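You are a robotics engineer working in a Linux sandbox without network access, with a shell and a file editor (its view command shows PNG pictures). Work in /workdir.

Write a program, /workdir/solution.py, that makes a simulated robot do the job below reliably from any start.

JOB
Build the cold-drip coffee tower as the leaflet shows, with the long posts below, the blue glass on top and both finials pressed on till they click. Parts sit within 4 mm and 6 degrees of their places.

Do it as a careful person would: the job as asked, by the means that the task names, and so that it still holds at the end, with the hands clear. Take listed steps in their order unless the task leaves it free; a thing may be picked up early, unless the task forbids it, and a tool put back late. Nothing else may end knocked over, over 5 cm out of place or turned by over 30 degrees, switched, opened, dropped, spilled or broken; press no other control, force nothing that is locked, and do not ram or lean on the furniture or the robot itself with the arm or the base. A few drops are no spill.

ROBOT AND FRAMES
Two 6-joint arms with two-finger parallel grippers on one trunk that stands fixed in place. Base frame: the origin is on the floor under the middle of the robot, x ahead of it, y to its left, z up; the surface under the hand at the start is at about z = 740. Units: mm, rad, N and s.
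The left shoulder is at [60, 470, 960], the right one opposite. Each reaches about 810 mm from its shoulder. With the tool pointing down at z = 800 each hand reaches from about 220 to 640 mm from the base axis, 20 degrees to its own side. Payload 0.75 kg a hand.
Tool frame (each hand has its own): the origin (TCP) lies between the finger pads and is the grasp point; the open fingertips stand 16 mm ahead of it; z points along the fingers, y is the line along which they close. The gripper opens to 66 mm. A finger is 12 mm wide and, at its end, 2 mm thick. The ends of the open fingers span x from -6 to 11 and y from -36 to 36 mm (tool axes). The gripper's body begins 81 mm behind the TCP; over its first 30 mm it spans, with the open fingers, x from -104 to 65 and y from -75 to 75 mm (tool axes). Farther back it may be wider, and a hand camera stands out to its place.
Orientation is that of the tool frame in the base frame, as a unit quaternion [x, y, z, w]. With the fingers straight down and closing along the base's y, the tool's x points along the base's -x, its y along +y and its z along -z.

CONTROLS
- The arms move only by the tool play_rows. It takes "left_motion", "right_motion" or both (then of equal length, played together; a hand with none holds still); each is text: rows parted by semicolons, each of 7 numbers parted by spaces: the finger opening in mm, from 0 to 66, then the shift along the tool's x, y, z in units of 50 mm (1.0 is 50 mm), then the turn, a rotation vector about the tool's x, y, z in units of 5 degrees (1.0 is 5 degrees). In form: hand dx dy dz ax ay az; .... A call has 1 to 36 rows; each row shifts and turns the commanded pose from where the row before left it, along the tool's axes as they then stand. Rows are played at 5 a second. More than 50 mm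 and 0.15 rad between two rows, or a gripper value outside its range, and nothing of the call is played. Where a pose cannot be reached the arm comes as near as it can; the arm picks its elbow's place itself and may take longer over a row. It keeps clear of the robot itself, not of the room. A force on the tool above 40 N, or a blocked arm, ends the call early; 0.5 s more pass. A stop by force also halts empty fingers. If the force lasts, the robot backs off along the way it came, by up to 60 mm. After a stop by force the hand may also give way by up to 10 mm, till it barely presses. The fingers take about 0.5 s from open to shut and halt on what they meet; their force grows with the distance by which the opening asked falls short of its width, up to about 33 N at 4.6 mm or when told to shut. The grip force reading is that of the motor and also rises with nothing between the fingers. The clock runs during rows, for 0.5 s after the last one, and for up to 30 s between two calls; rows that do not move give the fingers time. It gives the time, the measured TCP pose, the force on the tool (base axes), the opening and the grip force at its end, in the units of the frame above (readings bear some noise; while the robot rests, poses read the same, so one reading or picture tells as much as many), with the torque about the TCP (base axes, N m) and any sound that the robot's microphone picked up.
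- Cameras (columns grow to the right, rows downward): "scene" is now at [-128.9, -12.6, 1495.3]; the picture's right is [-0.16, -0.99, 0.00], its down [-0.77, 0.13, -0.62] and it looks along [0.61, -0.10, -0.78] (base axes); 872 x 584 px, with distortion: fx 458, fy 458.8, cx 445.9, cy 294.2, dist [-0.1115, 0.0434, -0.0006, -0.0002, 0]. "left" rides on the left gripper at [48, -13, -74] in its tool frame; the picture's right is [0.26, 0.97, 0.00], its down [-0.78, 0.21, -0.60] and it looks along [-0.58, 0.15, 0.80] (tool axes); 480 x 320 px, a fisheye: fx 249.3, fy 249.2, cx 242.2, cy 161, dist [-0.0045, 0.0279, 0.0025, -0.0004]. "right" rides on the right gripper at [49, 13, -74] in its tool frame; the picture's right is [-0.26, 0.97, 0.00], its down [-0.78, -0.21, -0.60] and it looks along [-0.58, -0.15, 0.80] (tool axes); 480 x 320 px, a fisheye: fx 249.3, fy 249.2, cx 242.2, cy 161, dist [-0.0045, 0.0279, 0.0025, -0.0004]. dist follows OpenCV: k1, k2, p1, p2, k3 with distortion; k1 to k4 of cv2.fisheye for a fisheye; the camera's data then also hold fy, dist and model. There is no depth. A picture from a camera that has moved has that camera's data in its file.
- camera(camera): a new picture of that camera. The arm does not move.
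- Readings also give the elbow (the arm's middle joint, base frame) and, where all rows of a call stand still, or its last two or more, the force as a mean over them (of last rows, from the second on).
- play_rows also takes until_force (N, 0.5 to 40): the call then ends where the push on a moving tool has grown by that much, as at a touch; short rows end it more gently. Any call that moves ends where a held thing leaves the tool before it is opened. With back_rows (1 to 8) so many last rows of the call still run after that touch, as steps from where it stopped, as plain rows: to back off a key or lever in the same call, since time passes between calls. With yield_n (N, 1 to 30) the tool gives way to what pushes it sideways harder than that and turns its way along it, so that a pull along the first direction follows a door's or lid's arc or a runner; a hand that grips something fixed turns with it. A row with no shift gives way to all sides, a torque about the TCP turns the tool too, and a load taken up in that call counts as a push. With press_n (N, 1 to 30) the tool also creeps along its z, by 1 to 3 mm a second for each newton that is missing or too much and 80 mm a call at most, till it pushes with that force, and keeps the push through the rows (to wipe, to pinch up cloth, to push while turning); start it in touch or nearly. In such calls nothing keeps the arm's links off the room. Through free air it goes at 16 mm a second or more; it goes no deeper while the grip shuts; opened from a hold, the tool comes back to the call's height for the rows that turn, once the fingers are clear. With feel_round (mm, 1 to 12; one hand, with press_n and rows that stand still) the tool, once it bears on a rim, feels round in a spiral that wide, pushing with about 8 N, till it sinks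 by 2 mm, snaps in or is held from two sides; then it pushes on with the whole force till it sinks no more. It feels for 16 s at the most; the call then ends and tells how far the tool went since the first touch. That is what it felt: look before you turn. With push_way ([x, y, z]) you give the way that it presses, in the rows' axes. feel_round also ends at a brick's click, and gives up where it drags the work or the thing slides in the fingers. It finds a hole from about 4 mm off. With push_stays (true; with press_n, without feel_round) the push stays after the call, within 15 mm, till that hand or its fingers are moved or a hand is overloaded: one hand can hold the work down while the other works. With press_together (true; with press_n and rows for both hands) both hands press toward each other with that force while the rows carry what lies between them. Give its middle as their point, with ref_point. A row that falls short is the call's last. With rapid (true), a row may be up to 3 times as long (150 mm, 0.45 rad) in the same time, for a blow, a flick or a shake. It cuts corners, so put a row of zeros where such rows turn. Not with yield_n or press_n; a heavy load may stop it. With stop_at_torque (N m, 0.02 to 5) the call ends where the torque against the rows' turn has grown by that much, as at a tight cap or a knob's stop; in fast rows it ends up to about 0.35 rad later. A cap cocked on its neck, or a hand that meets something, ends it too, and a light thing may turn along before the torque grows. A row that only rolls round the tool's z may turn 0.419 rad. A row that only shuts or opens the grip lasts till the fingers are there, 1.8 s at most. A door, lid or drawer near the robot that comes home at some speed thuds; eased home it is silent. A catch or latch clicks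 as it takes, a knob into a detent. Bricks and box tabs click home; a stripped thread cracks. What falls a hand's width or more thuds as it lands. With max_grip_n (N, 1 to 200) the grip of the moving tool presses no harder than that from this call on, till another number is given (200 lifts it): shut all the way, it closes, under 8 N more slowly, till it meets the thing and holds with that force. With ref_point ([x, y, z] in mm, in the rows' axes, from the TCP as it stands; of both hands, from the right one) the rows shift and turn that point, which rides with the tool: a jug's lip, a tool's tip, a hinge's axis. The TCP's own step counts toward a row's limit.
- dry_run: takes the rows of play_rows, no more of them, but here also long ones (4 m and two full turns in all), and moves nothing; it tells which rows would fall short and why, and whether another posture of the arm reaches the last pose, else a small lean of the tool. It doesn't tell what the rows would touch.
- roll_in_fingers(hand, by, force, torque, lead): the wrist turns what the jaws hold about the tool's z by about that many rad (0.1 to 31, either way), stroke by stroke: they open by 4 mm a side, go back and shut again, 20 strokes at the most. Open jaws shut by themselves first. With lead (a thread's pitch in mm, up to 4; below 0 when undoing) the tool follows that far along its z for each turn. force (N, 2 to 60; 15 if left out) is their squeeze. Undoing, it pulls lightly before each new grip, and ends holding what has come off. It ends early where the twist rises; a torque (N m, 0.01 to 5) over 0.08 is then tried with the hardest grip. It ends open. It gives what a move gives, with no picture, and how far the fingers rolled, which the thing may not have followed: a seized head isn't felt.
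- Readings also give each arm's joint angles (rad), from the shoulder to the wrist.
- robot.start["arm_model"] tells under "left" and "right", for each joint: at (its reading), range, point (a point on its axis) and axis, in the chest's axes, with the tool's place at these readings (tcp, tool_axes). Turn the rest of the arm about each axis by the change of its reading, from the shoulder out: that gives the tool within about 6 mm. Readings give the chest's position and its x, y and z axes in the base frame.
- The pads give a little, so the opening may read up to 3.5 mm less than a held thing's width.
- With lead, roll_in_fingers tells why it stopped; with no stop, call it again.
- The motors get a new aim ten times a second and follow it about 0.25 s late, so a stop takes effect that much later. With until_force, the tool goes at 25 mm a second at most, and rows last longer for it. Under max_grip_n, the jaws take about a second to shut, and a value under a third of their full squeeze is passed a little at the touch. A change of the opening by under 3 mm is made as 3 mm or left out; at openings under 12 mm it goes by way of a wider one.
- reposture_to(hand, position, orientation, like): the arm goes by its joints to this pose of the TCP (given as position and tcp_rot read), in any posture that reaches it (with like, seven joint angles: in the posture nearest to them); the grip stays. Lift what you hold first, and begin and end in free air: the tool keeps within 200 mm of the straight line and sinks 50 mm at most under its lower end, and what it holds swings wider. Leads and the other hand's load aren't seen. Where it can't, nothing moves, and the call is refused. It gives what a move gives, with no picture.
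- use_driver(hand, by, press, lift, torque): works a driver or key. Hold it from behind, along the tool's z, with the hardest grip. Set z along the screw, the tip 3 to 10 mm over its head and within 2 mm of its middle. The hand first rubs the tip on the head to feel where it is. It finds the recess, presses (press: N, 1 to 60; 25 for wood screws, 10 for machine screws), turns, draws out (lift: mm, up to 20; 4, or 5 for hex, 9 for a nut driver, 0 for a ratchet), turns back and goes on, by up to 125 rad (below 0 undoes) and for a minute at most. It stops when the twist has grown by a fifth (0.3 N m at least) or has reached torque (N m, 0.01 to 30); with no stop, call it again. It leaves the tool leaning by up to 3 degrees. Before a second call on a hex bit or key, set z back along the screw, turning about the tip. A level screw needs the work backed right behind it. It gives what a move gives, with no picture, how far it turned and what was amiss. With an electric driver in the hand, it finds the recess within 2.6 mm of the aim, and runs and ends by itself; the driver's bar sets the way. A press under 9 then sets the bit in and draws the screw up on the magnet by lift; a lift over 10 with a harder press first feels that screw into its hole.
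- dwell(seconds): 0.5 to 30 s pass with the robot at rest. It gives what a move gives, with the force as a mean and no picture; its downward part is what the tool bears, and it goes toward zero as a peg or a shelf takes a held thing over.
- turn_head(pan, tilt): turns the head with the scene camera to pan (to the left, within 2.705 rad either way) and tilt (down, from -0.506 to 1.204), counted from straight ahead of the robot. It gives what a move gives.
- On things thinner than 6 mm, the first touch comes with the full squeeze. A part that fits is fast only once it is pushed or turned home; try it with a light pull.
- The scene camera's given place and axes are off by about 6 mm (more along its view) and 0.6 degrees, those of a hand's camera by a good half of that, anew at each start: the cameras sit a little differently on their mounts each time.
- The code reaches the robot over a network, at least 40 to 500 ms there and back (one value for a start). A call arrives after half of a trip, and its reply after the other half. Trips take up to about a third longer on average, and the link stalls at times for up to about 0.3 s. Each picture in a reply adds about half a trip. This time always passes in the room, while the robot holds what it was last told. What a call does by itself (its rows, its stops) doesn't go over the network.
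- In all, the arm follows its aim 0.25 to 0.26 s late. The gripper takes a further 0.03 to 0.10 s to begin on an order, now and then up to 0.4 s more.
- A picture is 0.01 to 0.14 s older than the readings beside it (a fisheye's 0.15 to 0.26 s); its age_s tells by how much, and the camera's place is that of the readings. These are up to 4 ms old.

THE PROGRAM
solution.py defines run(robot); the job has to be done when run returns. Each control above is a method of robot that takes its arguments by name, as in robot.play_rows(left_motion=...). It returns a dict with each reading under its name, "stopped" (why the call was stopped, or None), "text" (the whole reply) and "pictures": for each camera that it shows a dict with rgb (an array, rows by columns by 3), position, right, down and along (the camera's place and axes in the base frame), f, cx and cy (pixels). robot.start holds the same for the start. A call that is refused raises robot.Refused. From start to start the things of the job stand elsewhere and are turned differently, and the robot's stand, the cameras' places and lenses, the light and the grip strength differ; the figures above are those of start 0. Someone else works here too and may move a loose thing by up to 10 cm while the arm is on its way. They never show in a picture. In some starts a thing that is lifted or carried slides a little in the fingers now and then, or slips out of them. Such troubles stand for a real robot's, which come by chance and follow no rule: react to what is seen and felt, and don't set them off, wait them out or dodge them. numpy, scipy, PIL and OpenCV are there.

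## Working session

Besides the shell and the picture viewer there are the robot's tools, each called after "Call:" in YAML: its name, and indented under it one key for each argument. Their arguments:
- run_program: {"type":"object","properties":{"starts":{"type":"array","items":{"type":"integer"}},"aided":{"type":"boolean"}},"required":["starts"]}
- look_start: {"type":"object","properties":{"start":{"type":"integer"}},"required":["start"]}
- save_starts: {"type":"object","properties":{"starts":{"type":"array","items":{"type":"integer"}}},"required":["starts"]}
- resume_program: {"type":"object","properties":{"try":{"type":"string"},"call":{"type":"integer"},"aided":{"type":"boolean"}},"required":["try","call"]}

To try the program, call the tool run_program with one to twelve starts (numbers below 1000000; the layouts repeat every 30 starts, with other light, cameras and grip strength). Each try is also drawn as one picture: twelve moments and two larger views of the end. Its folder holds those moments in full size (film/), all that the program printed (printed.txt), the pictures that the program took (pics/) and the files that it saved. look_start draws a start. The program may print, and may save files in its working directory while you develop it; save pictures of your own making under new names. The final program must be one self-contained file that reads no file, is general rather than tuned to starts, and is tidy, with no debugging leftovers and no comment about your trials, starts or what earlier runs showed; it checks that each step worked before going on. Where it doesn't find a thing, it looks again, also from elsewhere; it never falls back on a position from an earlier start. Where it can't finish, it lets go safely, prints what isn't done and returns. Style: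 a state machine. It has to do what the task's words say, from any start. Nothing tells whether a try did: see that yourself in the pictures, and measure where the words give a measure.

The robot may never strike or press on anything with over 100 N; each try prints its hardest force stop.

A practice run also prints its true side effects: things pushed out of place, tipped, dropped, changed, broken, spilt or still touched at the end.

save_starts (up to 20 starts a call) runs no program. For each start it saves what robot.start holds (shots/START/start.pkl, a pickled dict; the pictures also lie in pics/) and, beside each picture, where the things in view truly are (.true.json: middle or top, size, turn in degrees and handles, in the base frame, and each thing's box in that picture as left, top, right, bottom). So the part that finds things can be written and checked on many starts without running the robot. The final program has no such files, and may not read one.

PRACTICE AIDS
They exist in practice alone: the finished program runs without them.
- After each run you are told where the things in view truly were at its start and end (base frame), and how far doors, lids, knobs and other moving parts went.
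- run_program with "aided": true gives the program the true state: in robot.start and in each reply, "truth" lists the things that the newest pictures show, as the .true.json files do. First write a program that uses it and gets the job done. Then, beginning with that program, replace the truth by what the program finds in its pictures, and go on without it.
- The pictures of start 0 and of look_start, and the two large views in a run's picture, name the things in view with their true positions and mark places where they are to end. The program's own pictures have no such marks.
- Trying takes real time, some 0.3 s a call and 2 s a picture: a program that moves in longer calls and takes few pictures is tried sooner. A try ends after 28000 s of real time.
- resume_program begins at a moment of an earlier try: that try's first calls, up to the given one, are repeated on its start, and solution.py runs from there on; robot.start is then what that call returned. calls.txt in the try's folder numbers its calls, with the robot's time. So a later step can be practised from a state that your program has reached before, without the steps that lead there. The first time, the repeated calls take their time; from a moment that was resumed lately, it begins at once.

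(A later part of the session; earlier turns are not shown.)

```bash
cd /workdir; cat src/30_view.py src/40_bodies.py
```

```text
# ---------------------------------------------------------------- pictures

def colour_features(rgb):
    """Brightness and two hue ratios, as logarithms, of colours given relative to the table's white."""
    r, g, b = np.moveaxis(np.log(np.maximum(rgb, 0) + 0.04), -1, 0)
    return np.stack([(r + g + b) / 3, r - g, g - b], -1)


def stuff_odds(rgb):
    """For each colour the probability of each stuff."""
    features = colour_features(rgb).astype(np.float32)
    odds = np.zeros(features.shape[:-1] + (OTHER + 1,), np.float32)
    for stuff, share, mean, triangle in PALETTE:
        root = np.zeros((3, 3), np.float32)
        root[np.tril_indices(3)] = triangle
        z = (features - np.float32(mean)) @ np.linalg.inv(root).T
        odds[..., stuff] += share / np.linalg.det(root) * (1 + (z * z).sum(-1) / 8) ** -5.5
    odds[..., OTHER] += 1.5
    return odds / odds.sum(-1, keepdims=True)


class View:
    """One picture with its lens and the pose that the robot gave for it."""

    def __init__(self, picture):
        self.rgb = np.asarray(picture["rgb"], np.float32)
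        self.size = np.array(self.rgb.shape[1::-1])
        self.focal = np.array([picture["f"], picture.get("fy", picture["f"])])
        self.centre = np.array([picture["cx"], picture["cy"]])
        self.dist = np.r_[picture.get("dist", []), np.zeros(5)]
        self.fisheye = picture.get("model") == "fisheye"
        u, _, v = np.linalg.svd(np.array([picture["right"], picture["down"], picture["along"]], float).T)
        self.given = Pose(picture["position"], u @ v)
        self.pose = self.given
        self.white = None
        self.odds = None

    def pixels(self, points):
        """Where points of the base frame show; far outside the picture if they lie behind the lens."""
        x, y, z = np.moveaxis(self.pose.into(points), -1, 0)
        k = self.dist
        if self.fisheye:
            radius = np.maximum(np.hypot(x, y), 1e-9)
            angle = np.minimum(np.arctan2(radius, z), 1.5)
            a2 = angle * angle
            scale = angle * (1 + a2 * (k[0] + a2 * (k[1] + a2 * (k[2] + a2 * k[3])))) / radius
            x, y = x * scale, y * scale
        else:
            z = np.maximum(z, 1e-3)
            x, y = np.clip(x / z, -3, 3), np.clip(y / z, -3, 3)
            r2 = x * x + y * y
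            scale = 1 + r2 * (k[0] + r2 * (k[1] + r2 * k[4]))
            x, y = (x * scale + 2 * k[2] * x * y + k[3] * (r2 + 2 * x * x),
                    y * scale + k[2] * (r2 + 2 * y * y) + 2 * k[3] * x * y)
        return np.stack([x, y], -1) * self.focal + self.centre

    def shows(self, pixels, margin=3):
        return ((pixels >= margin) & (pixels <= self.size - 1 - margin)).all(-1)

    def sample(self, image, pixels):
        flat = pixels.reshape(-1, 2).astype(np.float32)
        padded = np.resize(flat, (len(flat) // 512 + 1, 512, 2))
        values = cv2.remap(image, padded, None, cv2.INTER_LINEAR, borderMode=cv2.BORDER_REPLICATE)
        return values.reshape(-1, *image.shape[2:])[:len(flat)].reshape(pixels.shape[:-1] + image.shape[2:])

    def balance(self, table, fallback):
        """Takes the colour at these points of the table as white, and works out what stuff each pixel may show."""
        colours = self.sample(self.rgb, self.pixels(table)) if len(table) else np.zeros((0, 3))
        bright = colours.min(1)
        self.white = fallback
        if len(colours) > 100 and np.percentile(bright, 80) > 110:
            level = np.percentile(bright, 80)
            self.white = np.median(colours[(bright > 0.88 * level) & (bright < 1.08 * level)], 0)
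        self.odds = stuff_odds(self.rgb / self.white)

    def chance(self, pixels, stuff):
        """Probability of the given stuff at the given pixels."""
        x, y = np.moveaxis(np.clip(np.rint(pixels), 0, self.size - 1).astype(int), -1, 0)
        return self.odds[y, x, stuff]


DECK_FRONT, DECK_TOP = 170.0, 833.0      # the robot's own deck, which carries the arms


def cast_all(bodies, eye, rays):
    """First hit of each ray among (shape, pose) pairs: depth, stuff and the body's number."""
    depth, stuff, owner = np.full(len(rays), np.inf), np.full(len(rays), OTHER), np.full(len(rays), -1)
    for number, (shape, pose) in enumerate(bodies):
        d, s = shape.cast(pose.into(eye), rays @ pose.R)
        nearer = d < depth
        depth[nearer], stuff[nearer], owner[nearer] = d[nearer], s[nearer], number
    return depth, stuff, owner


def screened(eye, points, balls):
    """Which points the robot's deck or one of the balls hides from the eye."""
    sight = points - eye
    far = np.linalg.norm(sight, axis=1)[:, None]
    along = sight / far @ (balls[:, :3] - eye).T
    miss = ((balls[:, :3] - eye) ** 2).sum(1) - along ** 2
    hidden = ((miss < balls[:, 3] ** 2) & (along > 0) & (along < far)).any(1)
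    if eye[0] < DECK_FRONT:
        hidden |= eye[2] + sight[:, 2] * (DECK_FRONT + 4 - eye[0]) / np.maximum(sight[:, 0], 1e-6) < DECK_TOP
    return hidden


class Outlines:
    """The outline points that the wanted bodies should show in a view, about one in every few pixels."""

    def __init__(self, view, bodies, wanted, balls, step=3.0):
        eye, found = view.pose.p, []
        for number in wanted:
            shape, pose = bodies[number]
            middle = pose.out(shape.middle)
            spread = view.focal[0] * shape.reach / max(length(middle - eye) - shape.reach, 1)
            if not view.shows(view.pixels(middle), -2 * spread):
                continue
            points, tangents, across, inside = shape.outline(pose.into(eye))
            world, tangents = pose.out(points), tangents @ pose.R.T
            pixels = view.pixels(world)
            pieces = np.linalg.norm(view.pixels(world + tangents) - pixels, axis=1)
            marks = np.floor(np.cumsum(np.minimum(pieces, step)) / np.clip(pieces.sum() / 60, step / 2, step))
            keep = (np.diff(marks, prepend=0) > 0) & view.shows(pixels, 4) & ~screened(eye, world, balls)
            found.append((np.full(keep.sum(), number), world[keep], tangents[keep], (across @ pose.R.T)[keep],
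                          inside[keep]))
        empty = (np.zeros(0, int), *np.zeros((3, 0, 3)), np.zeros(0, int))
        owner, world, tangents, across, inside = (np.concatenate(c) for c in zip(empty, *found))
        sight = world - eye
        far = np.linalg.norm(sight, axis=1)
        pixel = (far / view.focal[0])[:, None] * across
        rays = np.vstack([sight + k * pixel for k in (-1.2, -0.2, 0.2, 1.5, 3.5)])
        depth, stuff, hit = (a.reshape(5, -1) for a in cast_all(bodies, eye, unit(rays)))
        keep = ((hit[1] == owner) & (stuff[0] == inside) & (stuff[1] == inside) & (stuff[2] != inside)
                & (stuff[3] != inside) & (stuff[2] == stuff[3]) & (depth[2] > far - 4)
                & ~((stuff[4] == UNSEEN) | ((stuff[4] == BLACK) & (depth[4] < far - 4))))
        self.owner, self.world, self.inside = owner[keep], world[keep], inside[keep]
        self.trust = np.where(world[:, 2] < TABLE + 4, 0.15, np.where(depth[2] - far < 4, 0.5, 1.0))[keep]
        self.slack = np.minimum(np.array([shape.vague for shape, _ in bodies])[self.owner] * view.focal[0] / far[keep], 3)
        self.pixels = view.pixels(self.world)
        along = unit(view.pixels(self.world + 0.1 * unit(tangents[keep])) - self.pixels)
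        normal = along[:, ::-1] * (1, -1)
        outward = view.pixels(self.world + 0.1 * across[keep]) - self.pixels
        self.normal = normal * np.sign((normal * outward).sum(1))[:, None]
        rates = (view.pixels(self.world[:, None] + 0.05 * np.eye(3)) - self.pixels[:, None]).transpose(0, 2, 1) / 0.05
        self.rates = np.concatenate([rates, np.cross(self.world[:, None], rates)], 2)

    def match(self, view, chosen, shifts, blur):
        """For each set of pixel shifts of the chosen points, how much more their stuff shows inside than outside."""
        steps = (1.5 + blur * (np.arange(len(chosen)) * 0.618 % 1))[:, None] * self.normal[chosen]
        pixels, stuff = self.pixels[chosen] + shifts, self.inside[chosen]
        return (view.chance(pixels - steps, stuff) - view.chance(pixels + steps, stuff)).mean(-1)

    def search(self, view, reach):
        """Looks along each point's normal for its edge: the offset in pixels and a quality from 0 to 1."""
        reach = (reach + self.slack)[:, None]
        steps = np.arange(-2 * int(reach.max(initial=0) + 4), 2 * int(reach.max(initial=0) + 4) + 1) / 2
        line = self.pixels[:, None] + steps[:, None] * self.normal[:, None]
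        side = self.normal[:, None, ::-1] * (1, -1)
        colour = sum(view.sample(view.rgb, line + k * side) for k in (-1, 0, 1)) / (3 * view.white)
        own = view.chance(line, self.inside[:, None])
        slope = np.linalg.norm(colour[:, 9:-5] - colour[:, 5:-9], axis=2)
        deeper = view.chance(line[:, 2:-12] - 1.5 * self.slack[:, None, None] * self.normal[:, None], self.inside[:, None])
        inner = np.maximum(deeper, own[:, 4:-10])
        outer = np.minimum(own[:, 10:-4], own[:, 12:-2])
        peak = (slope >= np.roll(slope, 1, 1)) & (slope > np.roll(slope, -1, 1))
        offsets = steps[7:-7]
        quality = peak * np.tanh(slope / 0.1) ** 2 * np.sqrt(inner) * (1 - 0.85 * outer) * (np.abs(offsets) <= reach)
        best = (quality * np.exp(-0.5 * (offsets / reach) ** 2)).argmax(1)
        rows = np.arange(len(best))
        left, top, right = (slope[rows, np.clip(best + k, 0, len(offsets) - 1)] for k in (-2, 0, 2))
        fine = np.clip(0.5 * (left - right) / np.minimum(left - 2 * top + right, -1e-6), -0.5, 0.5)
        return offsets[best] + fine, quality[rows, best]

# ---------------------------------------------------------------- what is believed about arms, cameras and parts

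class Belief:
    """One Gaussian over the errors of the arms, the cameras and the parts' poses; each owns a slot of it."""

    def __init__(self):
        self.mean, self.cov = np.zeros(0), np.zeros((0, 0))

    def slot(self, sigmas):
        first = len(self.mean)
        self.mean = np.r_[self.mean, np.zeros(len(sigmas))]
        self.cov = block_diag(self.cov, np.diag(np.square(sigmas)))
        return slice(first, len(self.mean))

    def forget(self, slot):
        self.mean[slot] = self.cov[slot] = self.cov[:, slot] = 0

    def loosen(self, slot, sigmas, axes=None):
        root = np.diag(sigmas) if axes is None else axes * sigmas
        self.cov[slot, slot] += root @ root.T

    def columns(self, slot, block):
        matrix = np.zeros((6, len(self.mean)))
        matrix[:, slot] = block
        return matrix


class Part:
    """A part whose pose is kept relative to its carrier: another part, an arm, or nothing (the table)."""

    def __init__(self, kind, belief):
        self.kind, self.shape, self.belief = kind, SHAPES[kind], belief
        self.slot = belief.slot(np.zeros(6))
        self.anchor = self.carrier = None
        self.doubted = False         # it was not seen where it is believed to be

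    @property
    def known(self):
        return self.anchor is not None and (self.carrier is None or self.carrier.known)

    @property
    def local(self):
        return self.anchor.nudged(self.belief.mean[self.slot])

    @property
    def pose(self):
        return self.carrier.pose * self.local if self.carrier else self.local

    def put(self, pose, sigmas, carrier=None):
        """Believes the part to be at this pose in the carrier's frame."""
        self.anchor, self.carrier, self.doubted = pose, carrier, False
        self.belief.forget(self.slot)
        self.loosen(sigmas)

    def loosen(self, sigmas):
        """Allows for a shift and turn along the carrier's axes; a held part turns about the pads."""
        pivot = PAD - self.local.p if isinstance(self.carrier, Arm) else np.zeros(3)
        self.belief.loosen(self.slot, sigmas, lever(pivot))

    def motion(self):
        """How the part moves with each number of the belief."""
        if not self.carrier:
            return self.belief.columns(self.slot, lever(self.pose.p))
        return self.carrier.motion() + self.belief.columns(self.slot, lever(self.pose.p, self.carrier.pose.R))


class Finger:
    kind = "finger"

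    def __init__(self, arm, side):
        self.arm, self.side, self.shape, self.slot = arm, side, FINGERS[side], None

    @property
    def pose(self):
        return self.arm.pose * Pose((0, self.side * self.arm.opening / 2 + self.arm.pad[1], 0))

    def motion(self):
        return self.arm.motion() + self.arm.belief.columns(self.arm.jaw, np.r_[self.arm.pose.R[:, 1], 0, 0, 0][:, None])


class HeadCamera:
    name = "scene"

    def __init__(self, belief):
        self.belief = belief
        self.slot = belief.slot([4, 4, 7, 0.008, 0.008, 0.008])
        self.given = self.white = None

    def register(self, view):
        self.given = view.given

    @property
    def pose(self):
        return self.given * Pose().nudged(self.belief.mean[self.slot])

    def motion(self):
        return self.belief.columns(self.slot, lever(self.pose.p, self.given.R))


class HandCamera:
    def __init__(self, arm, picture):
        self.arm, self.name, self.belief, self.slot = arm, arm.name, arm.belief, arm.slot
        self.mount = arm.ideal(arm.q)[0].inverse() * View(picture).given
        self.error = self.belief.slot([3.2, 3.2, 3.2, 0.005, 0.005, 0.005])
        self.told, self.count = self.mount, 0        # the mount as the pictures tell it on average
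        self.white = None

    def register(self, view):
        """Follows the joints' creep since the last reading, which the picture's own pose tells."""
        tool = self.arm.ideal(self.arm.q)[0]
        self.count += 1
        self.told = self.told.nudged(self.told.twist_to(tool.inverse() * view.given) / self.count)
        self.arm.adjust(tool.twist_to(view.given * self.told.inverse()), 30)

    @property
    def local(self):
        return self.mount.nudged(self.belief.mean[self.error])

    @property
    def pose(self):
        return self.arm.pose * self.local

    def motion(self):
        return self.arm.motion() + self.belief.columns(self.error, lever(self.pose.p, self.arm.pose.R))


PAD = np.array([2.5, 0.0, 6.0])       # middle of the pads in the tool frame
NAIL = np.array([9.6, 0.0, 15.3])     # the corner of the fingers' ends that is lowest when the hand leans
WIDE = 66.0
UPPER_ARM = np.array([59.55, 0.0, 300.0])
FOREARM, HAND = 300.0, 199.7
LIMITS = np.array([[-3.0, -1.75, 0.42, -3.0, -1.75, -3.0], [3.0, 1.2, 2.9, 3.0, 2.1, 3.0]])
SLOP = np.full(6, 0.0007)
TURN_LEVER = np.array([1, 1, 1, 500, 500, 500])       # weighs the turn of a twist against its shift

# Balls that cover the hand (x, y, z, radius in the tool frame), and a finger from its pad outward.
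HAND_BALLS = np.array([(0, 0, -122, 38), (0, 0, -160, 36), (0, 0, -200, 44), (-87, 0, -122, 33), (-50, 0, -135, 24),
                       (55, 13, -84, 14), (38, 13, -92, 12)]
                      + [(x, y, -92, 20) for x in (-12, 19) for y in (-60, -30, 0, 30, 60)], float)
FINGER_BALLS = np.array([(3.4, 1, 11, 5), (2.5, 4, 1, 8.5), (1, 7, -12, 12.5), (6, 13, -30, 14), (-10, 10, -30, 12),
                         (15, 16, -50, 16), (-12, 15, -52, 18), (0, 18, -70, 22)], float)
LINK_RADII = np.array([50, 40, 38, 42, 55, 42, 36, 40, 46], float)


class Arm:
    """An arm's joints as read, and the model that tells where its hand truly is."""

    known = True

    def __init__(self, name, belief, start):
        self.name, self.belief = name, belief
        self.side = -1 if name == "left" else 1
        self.shoulder = np.array([60.0, -470.0 * self.side, 960.0])
        self.stand = belief.slot([2.5, 2.5, 2, 0.004, 0.004, 0.003])
        self.offsets = belief.slot([0.012, 0.009, 0.009, 0.035, 0.022, 0.03])
        self.slop = belief.slot(SLOP)
        self.slot = slice(self.stand.start, self.slop.stop)
        self.jaw = belief.slot([0.7])
        self.q = self.opening = self.squeeze = self.read_pose = None
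        self.read(start)
        self.fingers = [Finger(self, side) for side in (-1, 1)]
        self.camera = HandCamera(self, start["pictures"][name])
        self.held = None
        self.calibrated = False

    def read(self, reply):
        self.q = np.delete(np.array(reply[self.name + "_joint angles"], float), 2)
        self.opening = float(reply[self.name + "_gripper_width"])
        self.squeeze = float(reply[self.name + "_grip_force"])
        self.read_pose = Pose(reply[self.name + "_position"],
                              Rotation.from_quat(reply[self.name + "_tcp_rot"]).as_matrix())
        self.adjust(self.read_pose.p - self.ideal(self.q)[0].p, 200)

    def adjust(self, twist, damping):
        """Corrects the joints' readings so that the tool makes this small shift, or shift and turn."""
        scale = TURN_LEVER[:len(twist)]
        rates = self.jacobian(self.q)[:len(twist)] * scale[:, None]
        self.q = self.q + np.linalg.solve(rates.T @ rates + damping ** 2 * np.eye(6), rates.T @ (twist * scale))

    def jacobian(self, q):
        tool, points, axes = self.ideal(q)
        return np.c_[np.cross(axes, tool.p - points), axes].T

    def ideal(self, q):
        """The tool's pose in a faultless arm, with a point on each joint's axis and that axis."""
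        s = self.side
        upper = about_z(s * q[0]) @ about_y(q[1])
        fore = upper @ about_y(q[2])
        wrist = fore @ about_z(s * q[3]) @ about_y(q[4])
        elbow = self.shoulder + upper @ UPPER_ARM
        centre = elbow + FOREARM * fore[:, 2]
        return (Pose(centre + HAND * wrist[:, 2], wrist @ about_z(s * q[5])),
                np.array([self.shoulder, self.shoulder, elbow, centre, centre, centre]),
                np.array([s * UP, upper[:, 1], upper[:, 1], s * fore[:, 2], wrist[:, 1], s * wrist[:, 2]]))

    def errors(self):
        mean = self.belief.mean
        stand = Pose(self.shoulder).nudged(mean[self.stand]) * Pose(-self.shoulder)
        return stand, mean[self.offsets] + mean[self.slop]

    def tool(self, q):
        stand, offsets = self.errors()
        return stand * self.ideal(q + offsets)[0]

    def joints(self, pose, near=None):
        """The readings at which the tool truly has this pose, or None if it is out of reach."""
        stand, offsets = self.errors()
        pose = stand.inverse() * pose
        x, y, z = pose.p - HAND * pose.R[:, 2] - self.shoulder
        far, upper = length((x, y, z)), length(UPPER_ARM)
        if not 50 < far < upper + FOREARM:
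            return None
        crook, bearing = np.arctan2(UPPER_ARM[0], UPPER_ARM[2]), np.arctan2(y, x)
        lift = np.arctan2(np.hypot(x, y), z) - np.arccos((far ** 2 + upper ** 2 - FOREARM ** 2) / (2 * far * upper))
        bend = np.arccos((far ** 2 - upper ** 2 - FOREARM ** 2) / (2 * upper * FOREARM))
        m = (about_z(bearing) @ about_y(lift + bend)).T @ pose.R
        wrist = np.array([self.side * np.arctan2(m[1, 2], m[0, 2]), np.arccos(np.clip(m[2, 2], -1, 1)),
                          self.side * np.arctan2(m[2, 1], -m[2, 0])])
        if abs(wrap(wrist[0] - (0 if near is None else near[3]))) > np.pi / 2:
            wrist = wrap(wrist * (1, -1, 1) + (np.pi, 0, np.pi))
        q = np.r_[self.side * bearing, lift - crook, bend + crook, wrist] - offsets
        return q if (LIMITS[0] < q).all() and (q < LIMITS[1]).all() else None

    @property
    def pose(self):
        return self.tool(self.q)

    @property
    def pad(self):
        return PAD + (0, self.belief.mean[self.jaw][0], 0)

    def bearing(self, point):
        return float(np.arctan2(point[1] - self.shoulder[1], point[0] - self.shoulder[0]))

    def motion(self):
        _, points, axes = self.ideal(self.q + self.errors()[1])
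        turns = np.c_[np.cross(points, axes), axes].T
        return self.belief.columns(self.slot, np.c_[lever(self.shoulder), turns, turns])

    def balls(self, q, opening):
        """Balls (x, y, z, radius) that cover the links, then the hand, then the fingers."""
        stand, offsets = self.errors()
        tool, points, _ = self.ideal(q + offsets)
        links = np.vstack([np.linspace(points[1], points[2], 5), np.linspace(points[2], points[3], 6)[1:-1]])
        local = np.vstack([HAND_BALLS * (1, self.side, 1, 1)]
                          + [(FINGER_BALLS + (0, opening / 2, 0, 0)) * (1, side, 1, 1) for side in (-1, 1)])
        return np.c_[stand.out(np.vstack([links, tool.out(local[:, :3])])), np.r_[LINK_RADII, local[:, 3]]]
```

```bash
cd /workdir; cat src/45_world.py src/55_drive.py
```

```text
# ---------------------------------------------------------------- seeing

FEW_POINTS = 12      # with fewer outline points in view, a picture tells nothing about a body
TABLE_AREA = (185, -640), (790, 480)
AGREES = 0.42        # share of a body's outline that has to be found for the body to count as seen


def on_table(shift, turn_angle=0.0):
    return np.array([shift, shift, 0, 0, 0, turn_angle])


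def anyhow(shift, turn_angle):
    return np.array([shift] * 3 + [turn_angle] * 3)


def table_grid(xs, ys):
    return np.stack(np.meshgrid(xs, ys, [TABLE]), -1)[:, :, 0]


def standing(kind):
    """The poses in which a part may stand at the table's origin."""
    count, sweep = {"base": (18, np.pi), "bridge": (24, np.pi), "board": (48, 2 * np.pi)}.get(kind, (1, 0))
    return [Pose(TABLE * UP, about_z(sweep * k / count)) for k in range(count)]


def toppled(kind):
    """The poses in which a round part may lie, or stand on its head, at the table's origin."""
    if kind not in BALANCE:
        return []
    _, _, radii, heights = SHAPES[kind].bands.T[:4]
    hull = ConvexHull(np.c_[np.r_[radii, -radii, 0], np.r_[heights, heights, SHAPES[kind].high[2]]])
    poses = []
    for (x, z, offset), ends in zip(hull.equations, hull.points[hull.simplices]):
        along = (ends - (0, BALANCE[kind])) @ (z, -x)
        if x > -0.01 and z > -0.9 and along.min() < 0 < along.max() and np.ptp(along) > 8:
            axes = about_y(np.arctan2(x, -z))
            rest = Pose((0, 0, TABLE - offset) - (axes @ SHAPES[kind].middle) * (1, 1, 0), axes)
            poses += [Pose(R=about_z(yaw)) * rest for yaw in np.arange(0, 360, 12 if x > 0.01 else 360) * DEGREE]
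    return poses


class World:
    """The arms, cameras and parts, and the fitting of their models to pictures."""

    def __init__(self, start):
        self.belief = Belief()
        self.random = np.random.default_rng(0)
        self.arms = [Arm(name, self.belief, start) for name in ("left", "right")]
        self.head = HeadCamera(self.belief)
        self.parts = [Part(kind, self.belief) for kind in (
            "base", "board", "long post", "long post", "short post", "short post", "bridge", "bridge", "blue glass",
            "carafe", "amber glass", "lid", "finial", "finial", "filter")]
        self.base, self.board = self.parts[:2]
        for part, x in zip(self.parts[2:6], PEGS):
            part.put(Pose((x, 0, RACK)), np.array([0.3, 0.3, 0.1, 0.008, 0.008, 0]), self.board)
        self.backdrop = np.array([[2000.0, 0, 0]])
        self.bare_table = None

    @property
    def missing(self):
        return [part for part in self.parts if part.anchor is None or part.doubted]

    @property
    def floor(self):
        """How low the arms may go: while parts are missing, they keep above them."""
        return TABLE + (170 if self.bare_table is None else 85 if self.missing else 0)

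    def read(self, reply, moved):
        for arm in self.arms:
            arm.read(reply)
        self.belief.forget(moved.slop)
        self.belief.loosen(moved.slop, SLOP)
        self.belief.loosen(moved.offsets, 0.2 * SLOP)

    def other(self, arm):
        return self.arms[arm is self.arms[0]]

    def bodies(self):
        return [part for part in self.parts if part.known] + [finger for arm in self.arms for finger in arm.fingers]

    def screens(self, camera):
        """Balls that stand for whatever of the arms may hide things from this camera."""
        count = len(LINK_RADII)
        return np.vstack([arm.balls(arm.q, arm.opening)[:count + len(HAND_BALLS) * (arm.camera is not camera)]
                          for arm in self.arms])

    def open_view(self, camera, picture):
        view = View(picture)
        camera.register(view)
        view.pose = camera.pose
        eye, table = view.pose.p, table_grid(np.arange(240, 720, 12.0), np.arange(-500, 400, 12.0)).reshape(-1, 3)
        table = table[view.shows(view.pixels(table)) & ~screened(eye, table, self.screens(camera))]
        covered = np.isfinite(cast_all([(body.shape, body.pose) for body in self.bodies()], eye, unit(table - eye))[0])
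        view.balance(table[~covered], np.array([225.0, 222.0, 215.0]) if camera.white is None else camera.white)
        camera.white = view.white
        return view

    def outlines(self, view, camera, wanted, step=3.0):
        bodies = self.bodies()
        view.pose = camera.pose
        return Outlines(view, [(body.shape, body.pose) for body in bodies],
                        [bodies.index(body) for body in wanted], self.screens(camera), step)

    def jump(self, view, camera, wanted, slot):
        """Moves one slot of the belief, within its spread, to where the wanted bodies match the colours best."""
        values, vectors = np.linalg.eigh(self.belief.cov[slot, slot])
        root = vectors * np.sqrt(np.maximum(values, 0))
        lines, bodies, own = self.outlines(view, camera, wanted, 4.0), self.bodies(), camera.motion()
        if len(lines.owner) < FEW_POINTS:
            return
        chosen = np.arange(0, len(lines.owner), 1 + len(lines.owner) // 250)
        motions = {number: (bodies[number].motion() - own)[:, slot] @ root for number in set(lines.owner)}
        rates = np.array([lines.rates[i] @ motions[lines.owner[i]] for i in chosen])
        sizes, vectors = np.linalg.eigh(np.einsum("pik,pil->kl", rates, rates) / len(chosen))
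        sizes = np.sqrt(np.maximum(sizes, 1e-9))
        if sizes.max() < 1.5:
            return
        rates, best, spread = rates @ vectors, np.zeros(len(sizes)), 1.3 * sizes.max()
        for count in (1500, 500, 300, 200, 200):
            tries = best + self.random.normal(size=(count, len(sizes))) * np.minimum(1.3, spread / sizes) * (sizes > 0.7)
            tries[0] = best
            score = lines.match(view, chosen, (rates @ tries.T).transpose(2, 0, 1), min(spread / 2, 8))
            best = tries[(score - 0.004 * (tries ** 2).sum(1)).argmax()]
            if spread < 1.5:
                break
            spread /= 2.8
        self.belief.mean[slot] += root @ vectors @ best

    def evidence(self, view, camera, wanted, reach):
        """What the edges near the outlines say about the belief, and for each body in view the share found."""
        lines, bodies, own = self.outlines(view, camera, wanted), self.bodies(), camera.motion()
        offsets, quality = lines.search(view, reach)
        size = len(self.belief.mean)
        information, pull, shares = np.zeros((size, size)), np.zeros(size), {}
        for number in np.unique(lines.owner):
            body, mine = bodies[number], lines.owner == number
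            if mine.sum() < FEW_POINTS:
                continue
            miss, trust, slack = offsets[mine], lines.trust[mine], lines.slack[mine].mean()
            shares[body] = np.average((np.abs(miss) < 0.45 * reach + 0.1 + slack) & (quality[mine] > 0.2), weights=trust)
            middle = lines.world[mine].mean(0)
            rates = np.c_[np.einsum("pi,pik->pk", lines.normal[mine], lines.rates[mine]) @ lever(middle), 1 + 0 * miss]
            scale = 0.3 * (reach + slack)
            weights = trust * quality[mine] / (1 + (miss / scale) ** 2) / scale ** 2 * 0.5
            shift = 0.5 * body.shape.vague + 0.12 * length(middle - view.pose.p) / view.focal[0]
            fault = np.square(np.r_[anyhow(shift, 0.1 * shift / 30), 0.3 + 0.5 * slack])
            local = rates.T @ (rates * weights[:, None])
            damping = np.linalg.inv(np.eye(7) + local * fault)
            motion = lever(-middle) @ (body.motion() - own)
            information += motion.T @ (damping @ local)[:6, :6] @ motion
            pull += motion.T @ (damping @ rates.T @ (weights * miss))[:6]
        return information, pull, shares

    def fit(self, view, camera, wanted=None):
        """Updates the belief from a view; tells for each body in it the share of its outline that was found."""
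        belief = self.belief
        if wanted is None:
            wanted = [body for body in self.bodies() if body.slot
                      or body.arm.opening > 3 and (body.arm.calibrated or body.arm.camera is camera)]
        prior, cov, shares = belief.mean.copy(), belief.cov, {}
        own = [finger for finger in wanted if finger.kind == "finger" and finger.arm.camera is camera]
        if own:
            self.jump(view, camera, own, camera.error)
        self.jump(view, camera, [body for body in wanted if body not in own and body.slot], camera.slot)
        for body in wanted:
            if body.slot and self.spread(body, view) > 1.2:
                self.jump(view, camera, self.group(body), body.slot)
        for reach, least in ((4.5, 0.3), (3, 0.35), (2, AGREES), (2, AGREES)):
            information, pull, found = self.evidence(view, camera, wanted, reach)
            shares.update(found)
            if min(found.values(), default=1) < least:
                wanted = [body for body in wanted if found.get(body, 1) >= least]
                information, pull, _ = self.evidence(view, camera, wanted, reach)
            cov = np.linalg.solve(np.eye(len(prior)) + belief.cov @ information, belief.cov)
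            belief.mean = prior + cov @ (pull + information @ (belief.mean - prior))
        belief.cov = (cov + cov.T) / 2
        view.pose = camera.pose
        return shares

    def seek(self, part, view, camera, share, sigmas):
        """Searches round a part's pose for one that shows more of its outline than this share; tells the best share."""
        belief = self.belief
        best = mean, cov = belief.mean, belief.cov
        for scale, scatter in ((0.5, 0), (1, 0), (0.6, 1), (0.6, 1)):
            belief.mean, belief.cov = mean.copy(), cov.copy()
            part.loosen(scale * sigmas)
            belief.mean[part.slot] += scatter * self.random.multivariate_normal(
                np.zeros(6), (belief.cov - cov)[part.slot, part.slot], check_valid="ignore")
            found = self.fit(view, camera, self.group(part)).get(part, 0)
            if found > max(share + 0.12, AGREES):
                share, best = found, (belief.mean, belief.cov)
            if share > 0.75:
                break
        belief.mean, belief.cov = best
        view.pose = camera.pose
        return share

    def spread(self, part, view):
        """Roughly how many pixels the part may be off by its own uncertainty."""
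        sigmas = np.sqrt(np.abs(np.diag(self.belief.cov)[part.slot]))
        return ((sigmas[:3].max() + sigmas[3:].max() * part.shape.reach) * view.focal[0]
                / length(part.pose.out(part.shape.middle) - view.pose.p))

    def group(self, part):
        """The part and those that stand on it."""
        return [part] + [rider for rider in self.parts if rider.carrier is part]

    def likely_places(self, part, view, camera, rests):
        """Poses on the table where the picture has the part's colours in a patch of its size, the best first."""
        (x0, y0), (x1, y1) = TABLE_AREA
        shape, group = part.shape, self.group(part)
        step = 3.0 if shape.reach < 45 else 5.0
        spots = table_grid(np.arange(x0, x1, step), np.arange(y0, y1, step)).reshape(-1, 3) - TABLE * UP
        colours = view.odds[..., sorted({stuff for member in group for stuff in member.shape.stuffs})].sum(-1)
        middles = spots + rests[0].out(shape.middle)
        pixels = view.pixels(middles)
        size = shape.reach * view.focal[0] / (1.3 * (view.pose.p[2] - TABLE))
        near, around = (view.sample(cv2.blur(colours, (int(k * size) | 1,) * 2), pixels) for k in (1.2, 4))
        keep = np.flatnonzero(view.shows(pixels, -10) & (near > 0.1))
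        keep = keep[~screened(view.pose.p, middles[keep] + 10 * UP, self.screens(camera) * (1, 1, 1, 0.8))]
        if not len(keep):
            return
        skin = np.vstack([shape.skin] + [rider.local.out(rider.shape.skin) for rider in group[1:]])
        spots, probes, scores = spots[keep], skin[self.random.choice(len(skin), 60)], []
        for rest in rests:
            pixels = view.pixels(spots[:, None] + rest.out(probes))
            scores.append(np.where(view.shows(pixels), view.sample(colours, pixels), 0.3).mean(1) - around[keep])
        scores = np.array(scores)
        taken = [other.pose.out(other.shape.skin) for other in self.parts if other.known and other not in group]
        taken = cKDTree(np.vstack(taken + [np.zeros((1, 3))]))
        while scores.max() > 0.2:
            r, s = np.unravel_index(scores.argmax(), scores.shape)
            pose = rests[r].shifted(spots[s])
            alike = [np.trace(rest.R.T @ pose.R) > 2.5 for rest in rests]
            scores[np.ix_(alike, np.linalg.norm(spots - spots[s], axis=1) < 0.3 * shape.reach + 8)] = 0
            if (taken.query(pose.out(probes), distance_upper_bound=4)[0] < 4).mean() < 0.08:
                yield pose

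    def find(self, part, view, camera, rests):
        """Searches a view for the part in one of the resting poses; on success the belief holds it there."""
        belief, best, group = self.belief, (0.6, None), self.group(part)
        before = belief.mean.copy(), belief.cov.copy(), part.anchor, part.carrier, part.doubted
        for _, pose in zip(range(8), self.likely_places(part, view, camera, rests)):
            part.put(pose, on_table(5, 0.12 * (len(rests) > 1)))
            shares = self.fit(view, camera, group)
            share = np.mean(list(shares.values())) if part in shares else 0
            if share > best[0]:
                best = share, part.pose
            belief.mean, belief.cov = before[0].copy(), before[1].copy()
            part.anchor, part.carrier, part.doubted = before[2:]
            if share > 0.85:
                break
        view.pose = camera.pose
        if best[1] is not None:
            part.put(best[1], on_table(5, 0.05 * (len(rests) > 1)))
        return best[1] is not None

    def map_table(self, view):
        """Finds from the head's view where the table is bare, and where the leaflet and the wall begin."""
        grid = table_grid(np.arange(180, 1000, 5.0), np.arange(-750, 600, 5.0))
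        points, eye = grid.reshape(-1, 3), view.pose.p
        pixels = view.pixels(points)
        parts = [(part.shape, part.pose) for part in self.parts if part.known]
        covered = np.isfinite(cast_all(parts, eye, unit(points - eye))[0]) | screened(eye, points, self.screens(self.head))
        grey = cv2.GaussianBlur(view.rgb.mean(2), (0, 0), 0.8)
        printed = cv2.dilate(1 - grey / np.maximum(cv2.morphologyEx(grey, cv2.MORPH_CLOSE, np.ones((9, 9))), 1), None)
        plain = (view.sample(view.odds[..., TOP] + view.odds[..., STEEL], pixels) > 0.5) & (view.sample(printed, pixels) < 0.08)
        covered, plain, shown = (a.reshape(grid.shape[:2]).astype(np.uint8) for a in (covered, plain, view.shows(pixels)))
        covered = cv2.dilate(covered, np.ones((7, 7)))
        strange = cv2.morphologyEx((1 - plain) & (1 - covered) & shown, cv2.MORPH_CLOSE, np.ones((17, 17)))
        strange = cv2.morphologyEx(strange, cv2.MORPH_OPEN, np.ones((17, 17)))
        foot = grid[(strange > cv2.erode(strange, np.ones((3, 3)))) & (grid[..., 0] > 480) & (grid[..., 1] > -640)
                    & (grid[..., 1] < 300)][::2]
        self.backdrop = np.vstack([self.backdrop] + [foot + (0.4 * z - 5, 0, z) for z in range(0, 280, 12)])
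        bare = cv2.erode((plain | covered) & shown & (1 - strange), np.ones((7, 7)), borderValue=0) > 0
        self.bare_table = grid[::2, ::2][(bare & (grid[..., 0] > 255) & (grid[..., 0] < 640) & (np.abs(grid[..., 1]) < 500))[::2, ::2]]

# ---------------------------------------------------------------- moving

class Trouble(Exception):
    """A step went otherwise than planned."""


class Lag:
    """Learns by how much an arm's joints come to rest beside their aim.

    The unknowns: where the aim truly is (rows only move it), friction, its growth with a joint's load,
    sag under the arm's own weight, and the mass in the hand.
    """

    AIM, LOAD = slice(0, 6), slice(19, 20)
    SAG = np.array([0, 2.6, 2.5, 17, 5, 0]) / 1000       # rad per N m

    def __init__(self, arm):
        self.arm, self.belief = arm, Belief()
        self.belief.slot(np.zeros(6))
        for means, sigmas in (((2.3, 2, 2, 2, 3, 2.5), (1, 1.5, 1.5, 1.2, 1.2, 1.2)), ((1.5, 1.1, 7), (0.5, 0.6, 3)),
                              (1000 * self.SAG[1:5], (0.6, 0.6, 4, 5)), ((0,), (0,))):
            slot = self.belief.slot(np.array(sigmas) / 1000)
            self.belief.mean[slot] = np.array(means) / 1000
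        self.doubt_aim([2, 2, 9, 0.015, 0.015, 0.005])

    def doubt_aim(self, sigmas):
        self.belief.loosen(self.AIM, sigmas, lever(self.arm.read_pose.p))

    def load(self, kilograms):
        self.belief.forget(self.LOAD)
        self.belief.mean[self.LOAD] = kilograms
        self.belief.loosen(self.LOAD, [kilograms / 2])

    def rates(self, q, way):
        """How the joints' rest depends on the unknowns; way tells for each joint which way it last moved."""
        tool, points, axes = self.arm.ideal(q)
        masses = ((0.79, 0.33 * points[1] + 0.67 * points[2], 2), (0.85, 0.3 * points[2] + 0.7 * points[3], 3),
                  (0.7, (points[3] + tool.p) / 2, 6), (1.0, tool.p, 6))
        *links, load = (9.81e-3 * mass * (np.cross(UP, point - points) * axes).sum(1) * (np.arange(6) < joints)
                        for mass, point, joints in masses)
        weight = sum(links)
        return np.c_[self.undo(q) @ lever(-tool.p), -np.diag(way), -np.diag(way * np.abs(weight))[:, 1:4],
                     np.diag(weight)[:, 1:5], load * self.SAG]

    def undo(self, q):
        """The turns of the joints that give the tool a small twist."""
        return np.linalg.pinv(self.arm.jacobian(q) * TURN_LEVER[:, None], rcond=0.02) * TURN_LEVER

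    def aim_for(self, q, way):
        return self.arm.ideal(q - self.rates(q, way) @ self.belief.mean)[0]

    def learn(self, q, way, travel):
        """Takes in how the arm missed q; gives the move that puts the aim as reckoned onto the true one."""
        belief, rates, miss = self.belief, self.rates(q, way), np.clip(self.arm.q - q, -0.04, 0.04)
        scatter = self.undo(q) * anyhow(0.6, 0.0015)
        noise = 0.0017 + 0.001 * min(1, travel / 300) + 0.01 * (np.abs(way) < 1) + 0.05 * (abs(q[4]) < 0.2)
        noise = np.diag(noise ** 2) + scatter @ scatter.T
        surprise = miss @ np.linalg.solve(rates @ belief.cov @ rates.T + noise, miss)
        self.doubt_aim(anyhow(0.1, 0.0002) * np.clip(surprise - 18, 1, 12))
        gain = belief.cov @ rates.T @ np.linalg.inv(rates @ belief.cov @ rates.T + noise)
        belief.mean += gain @ miss
        belief.cov -= gain @ rates @ belief.cov
        correction, belief.mean[self.AIM] = Pose().nudged(belief.mean[self.AIM]), 0
        return correction


class Servo:
    """Plays joint paths of one arm, leading each joint by what holds it back."""

    def __init__(self, robot, world, arm):
        self.robot, self.world, self.arm = robot, world, arm
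        self.aim, self.lag, self.way = arm.read_pose, Lag(arm), np.zeros(6)
        self.grip = min(WIDE, arm.opening)
        self.heard = ""

    def send(self, poses, **options):
        """Plays commanded poses."""
        for first in range(0, len(poses), 36):
            rows = []
            for pose in poses[first:first + 36]:
                step = self.aim.inverse() * pose
                rows.append(" ".join(f"{v:.4f}" for v in (self.grip, *step.p / 50, *turn_vector(step.R) / (5 * DEGREE))))
                self.aim = pose
            reply = self.robot.play_rows(**{self.arm.name + "_motion": ";".join(rows)}, **options)
            self.world.read(reply, self.arm)
            self.heard += str(reply.get("heard") or "")
            halt = reply.get("stopped") or next((key for key in reply if "out of reach" in key), None)
            if halt:
                self.aim, self.way = self.arm.read_pose, np.zeros(6)
                self.lag.doubt_aim(anyhow(8, 0.02))
                raise Trouble(f"the {self.arm.name} arm stopped: {halt}")

    def follow(self, postures, stride=40.0, learn=True, still=1, **options):
        """Goes through the postures, easing in and out; stride gives the millimetres a row, maybe by posture."""
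        path = [self.arm.q]
        for q in postures:
            path.extend(np.linspace(path[-1], q, 2 + int(np.abs(q - path[-1]).max() / 0.03))[1:])
        path = np.array(path)
        tools = [self.arm.ideal(q)[0] for q in path]
        stride = np.array([stride(q) for q in path[1:]]) if callable(stride) else stride
        steps = np.abs([a.twist_to(b) for a, b in zip(tools, tools[1:])])
        rows = np.r_[0, np.cumsum(np.max([np.linalg.norm(steps[:, :3], axis=1) / stride,
                                          np.linalg.norm(steps[:, 3:], axis=1) / np.minimum(stride / 250, 0.13),
                                          np.abs(np.diff(path, axis=0)).max(1) / 0.2], 0) + 1e-9)]
        pace = np.ones(int(rows[-1] + 1.9) + (rows[-1] > 4))
        pace[[0, -1]] = 0.5
        poses, last = [], path[0]
        for mark in np.cumsum(pace) / pace.sum() * rows[-1]:
            q = np.array([np.interp(mark, rows, joint) for joint in path.T])
            self.way = np.clip(self.way + (q - last) / 0.0008, -1, 1)
            poses.append(self.lag.aim_for(q, self.way))
            last = q
        self.send(within_limits(self.aim, poses) + poses[-1:] * still, **options)
        if learn:
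            self.aim = self.lag.learn(last, self.way, span(path[0], last)) * self.aim

    def line(self, *targets, **options):
        """Takes the tool along straight lines through the target poses."""
        postures, pose = [self.arm.q], self.arm.pose
        for target in targets:
            twist = pose.twist_to(target)
            for t in np.linspace(0, 1, 2 + int(length(twist[:3]) / 8 + length(twist[3:]) / 0.05))[1:]:
                postures.append(self.arm.joints(pose.nudged(t * twist), postures[-1]))
                if postures[-1] is None:
                    raise Trouble(f"the {self.arm.name} arm cannot reach along its way")
            pose = target
        self.follow(postures[1:], **options)

    def push(self, target, newtons):
        """Keeps the tool at the target while it bears straight down with about this force."""
        q = self.arm.joints(target, self.arm.q)
        if q is None:
            raise Trouble(f"the {self.arm.name} arm cannot reach where it is to push")
        torques = -self.arm.jacobian(q)[2] * newtons / 1000
        self.way = np.clip(torques / 0.5, -1, 1)
        goal = self.arm.ideal(q - self.lag.rates(q, self.way) @ self.lag.belief.mean + Lag.SAG * torques)[0]
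        self.send([self.aim.nudged(self.aim.twist_to(goal) * k / 4) for k in range(1, 5)] + [goal])

    def fingers(self, opening, **options):
        self.grip = opening
        self.send([self.aim] * 2, **options)


def within_limits(start, poses):
    """The poses with others put between them where one row could not bridge the gap."""
    result = []
    for pose in poses:
        twist = start.twist_to(pose)
        count = 1 + int(max(length(twist[:3]) / 49, length(twist[3:]) / 0.147))
        result += [start.nudged(twist * k / count) for k in range(1, count)] + [pose]
        start = pose
    return result
```

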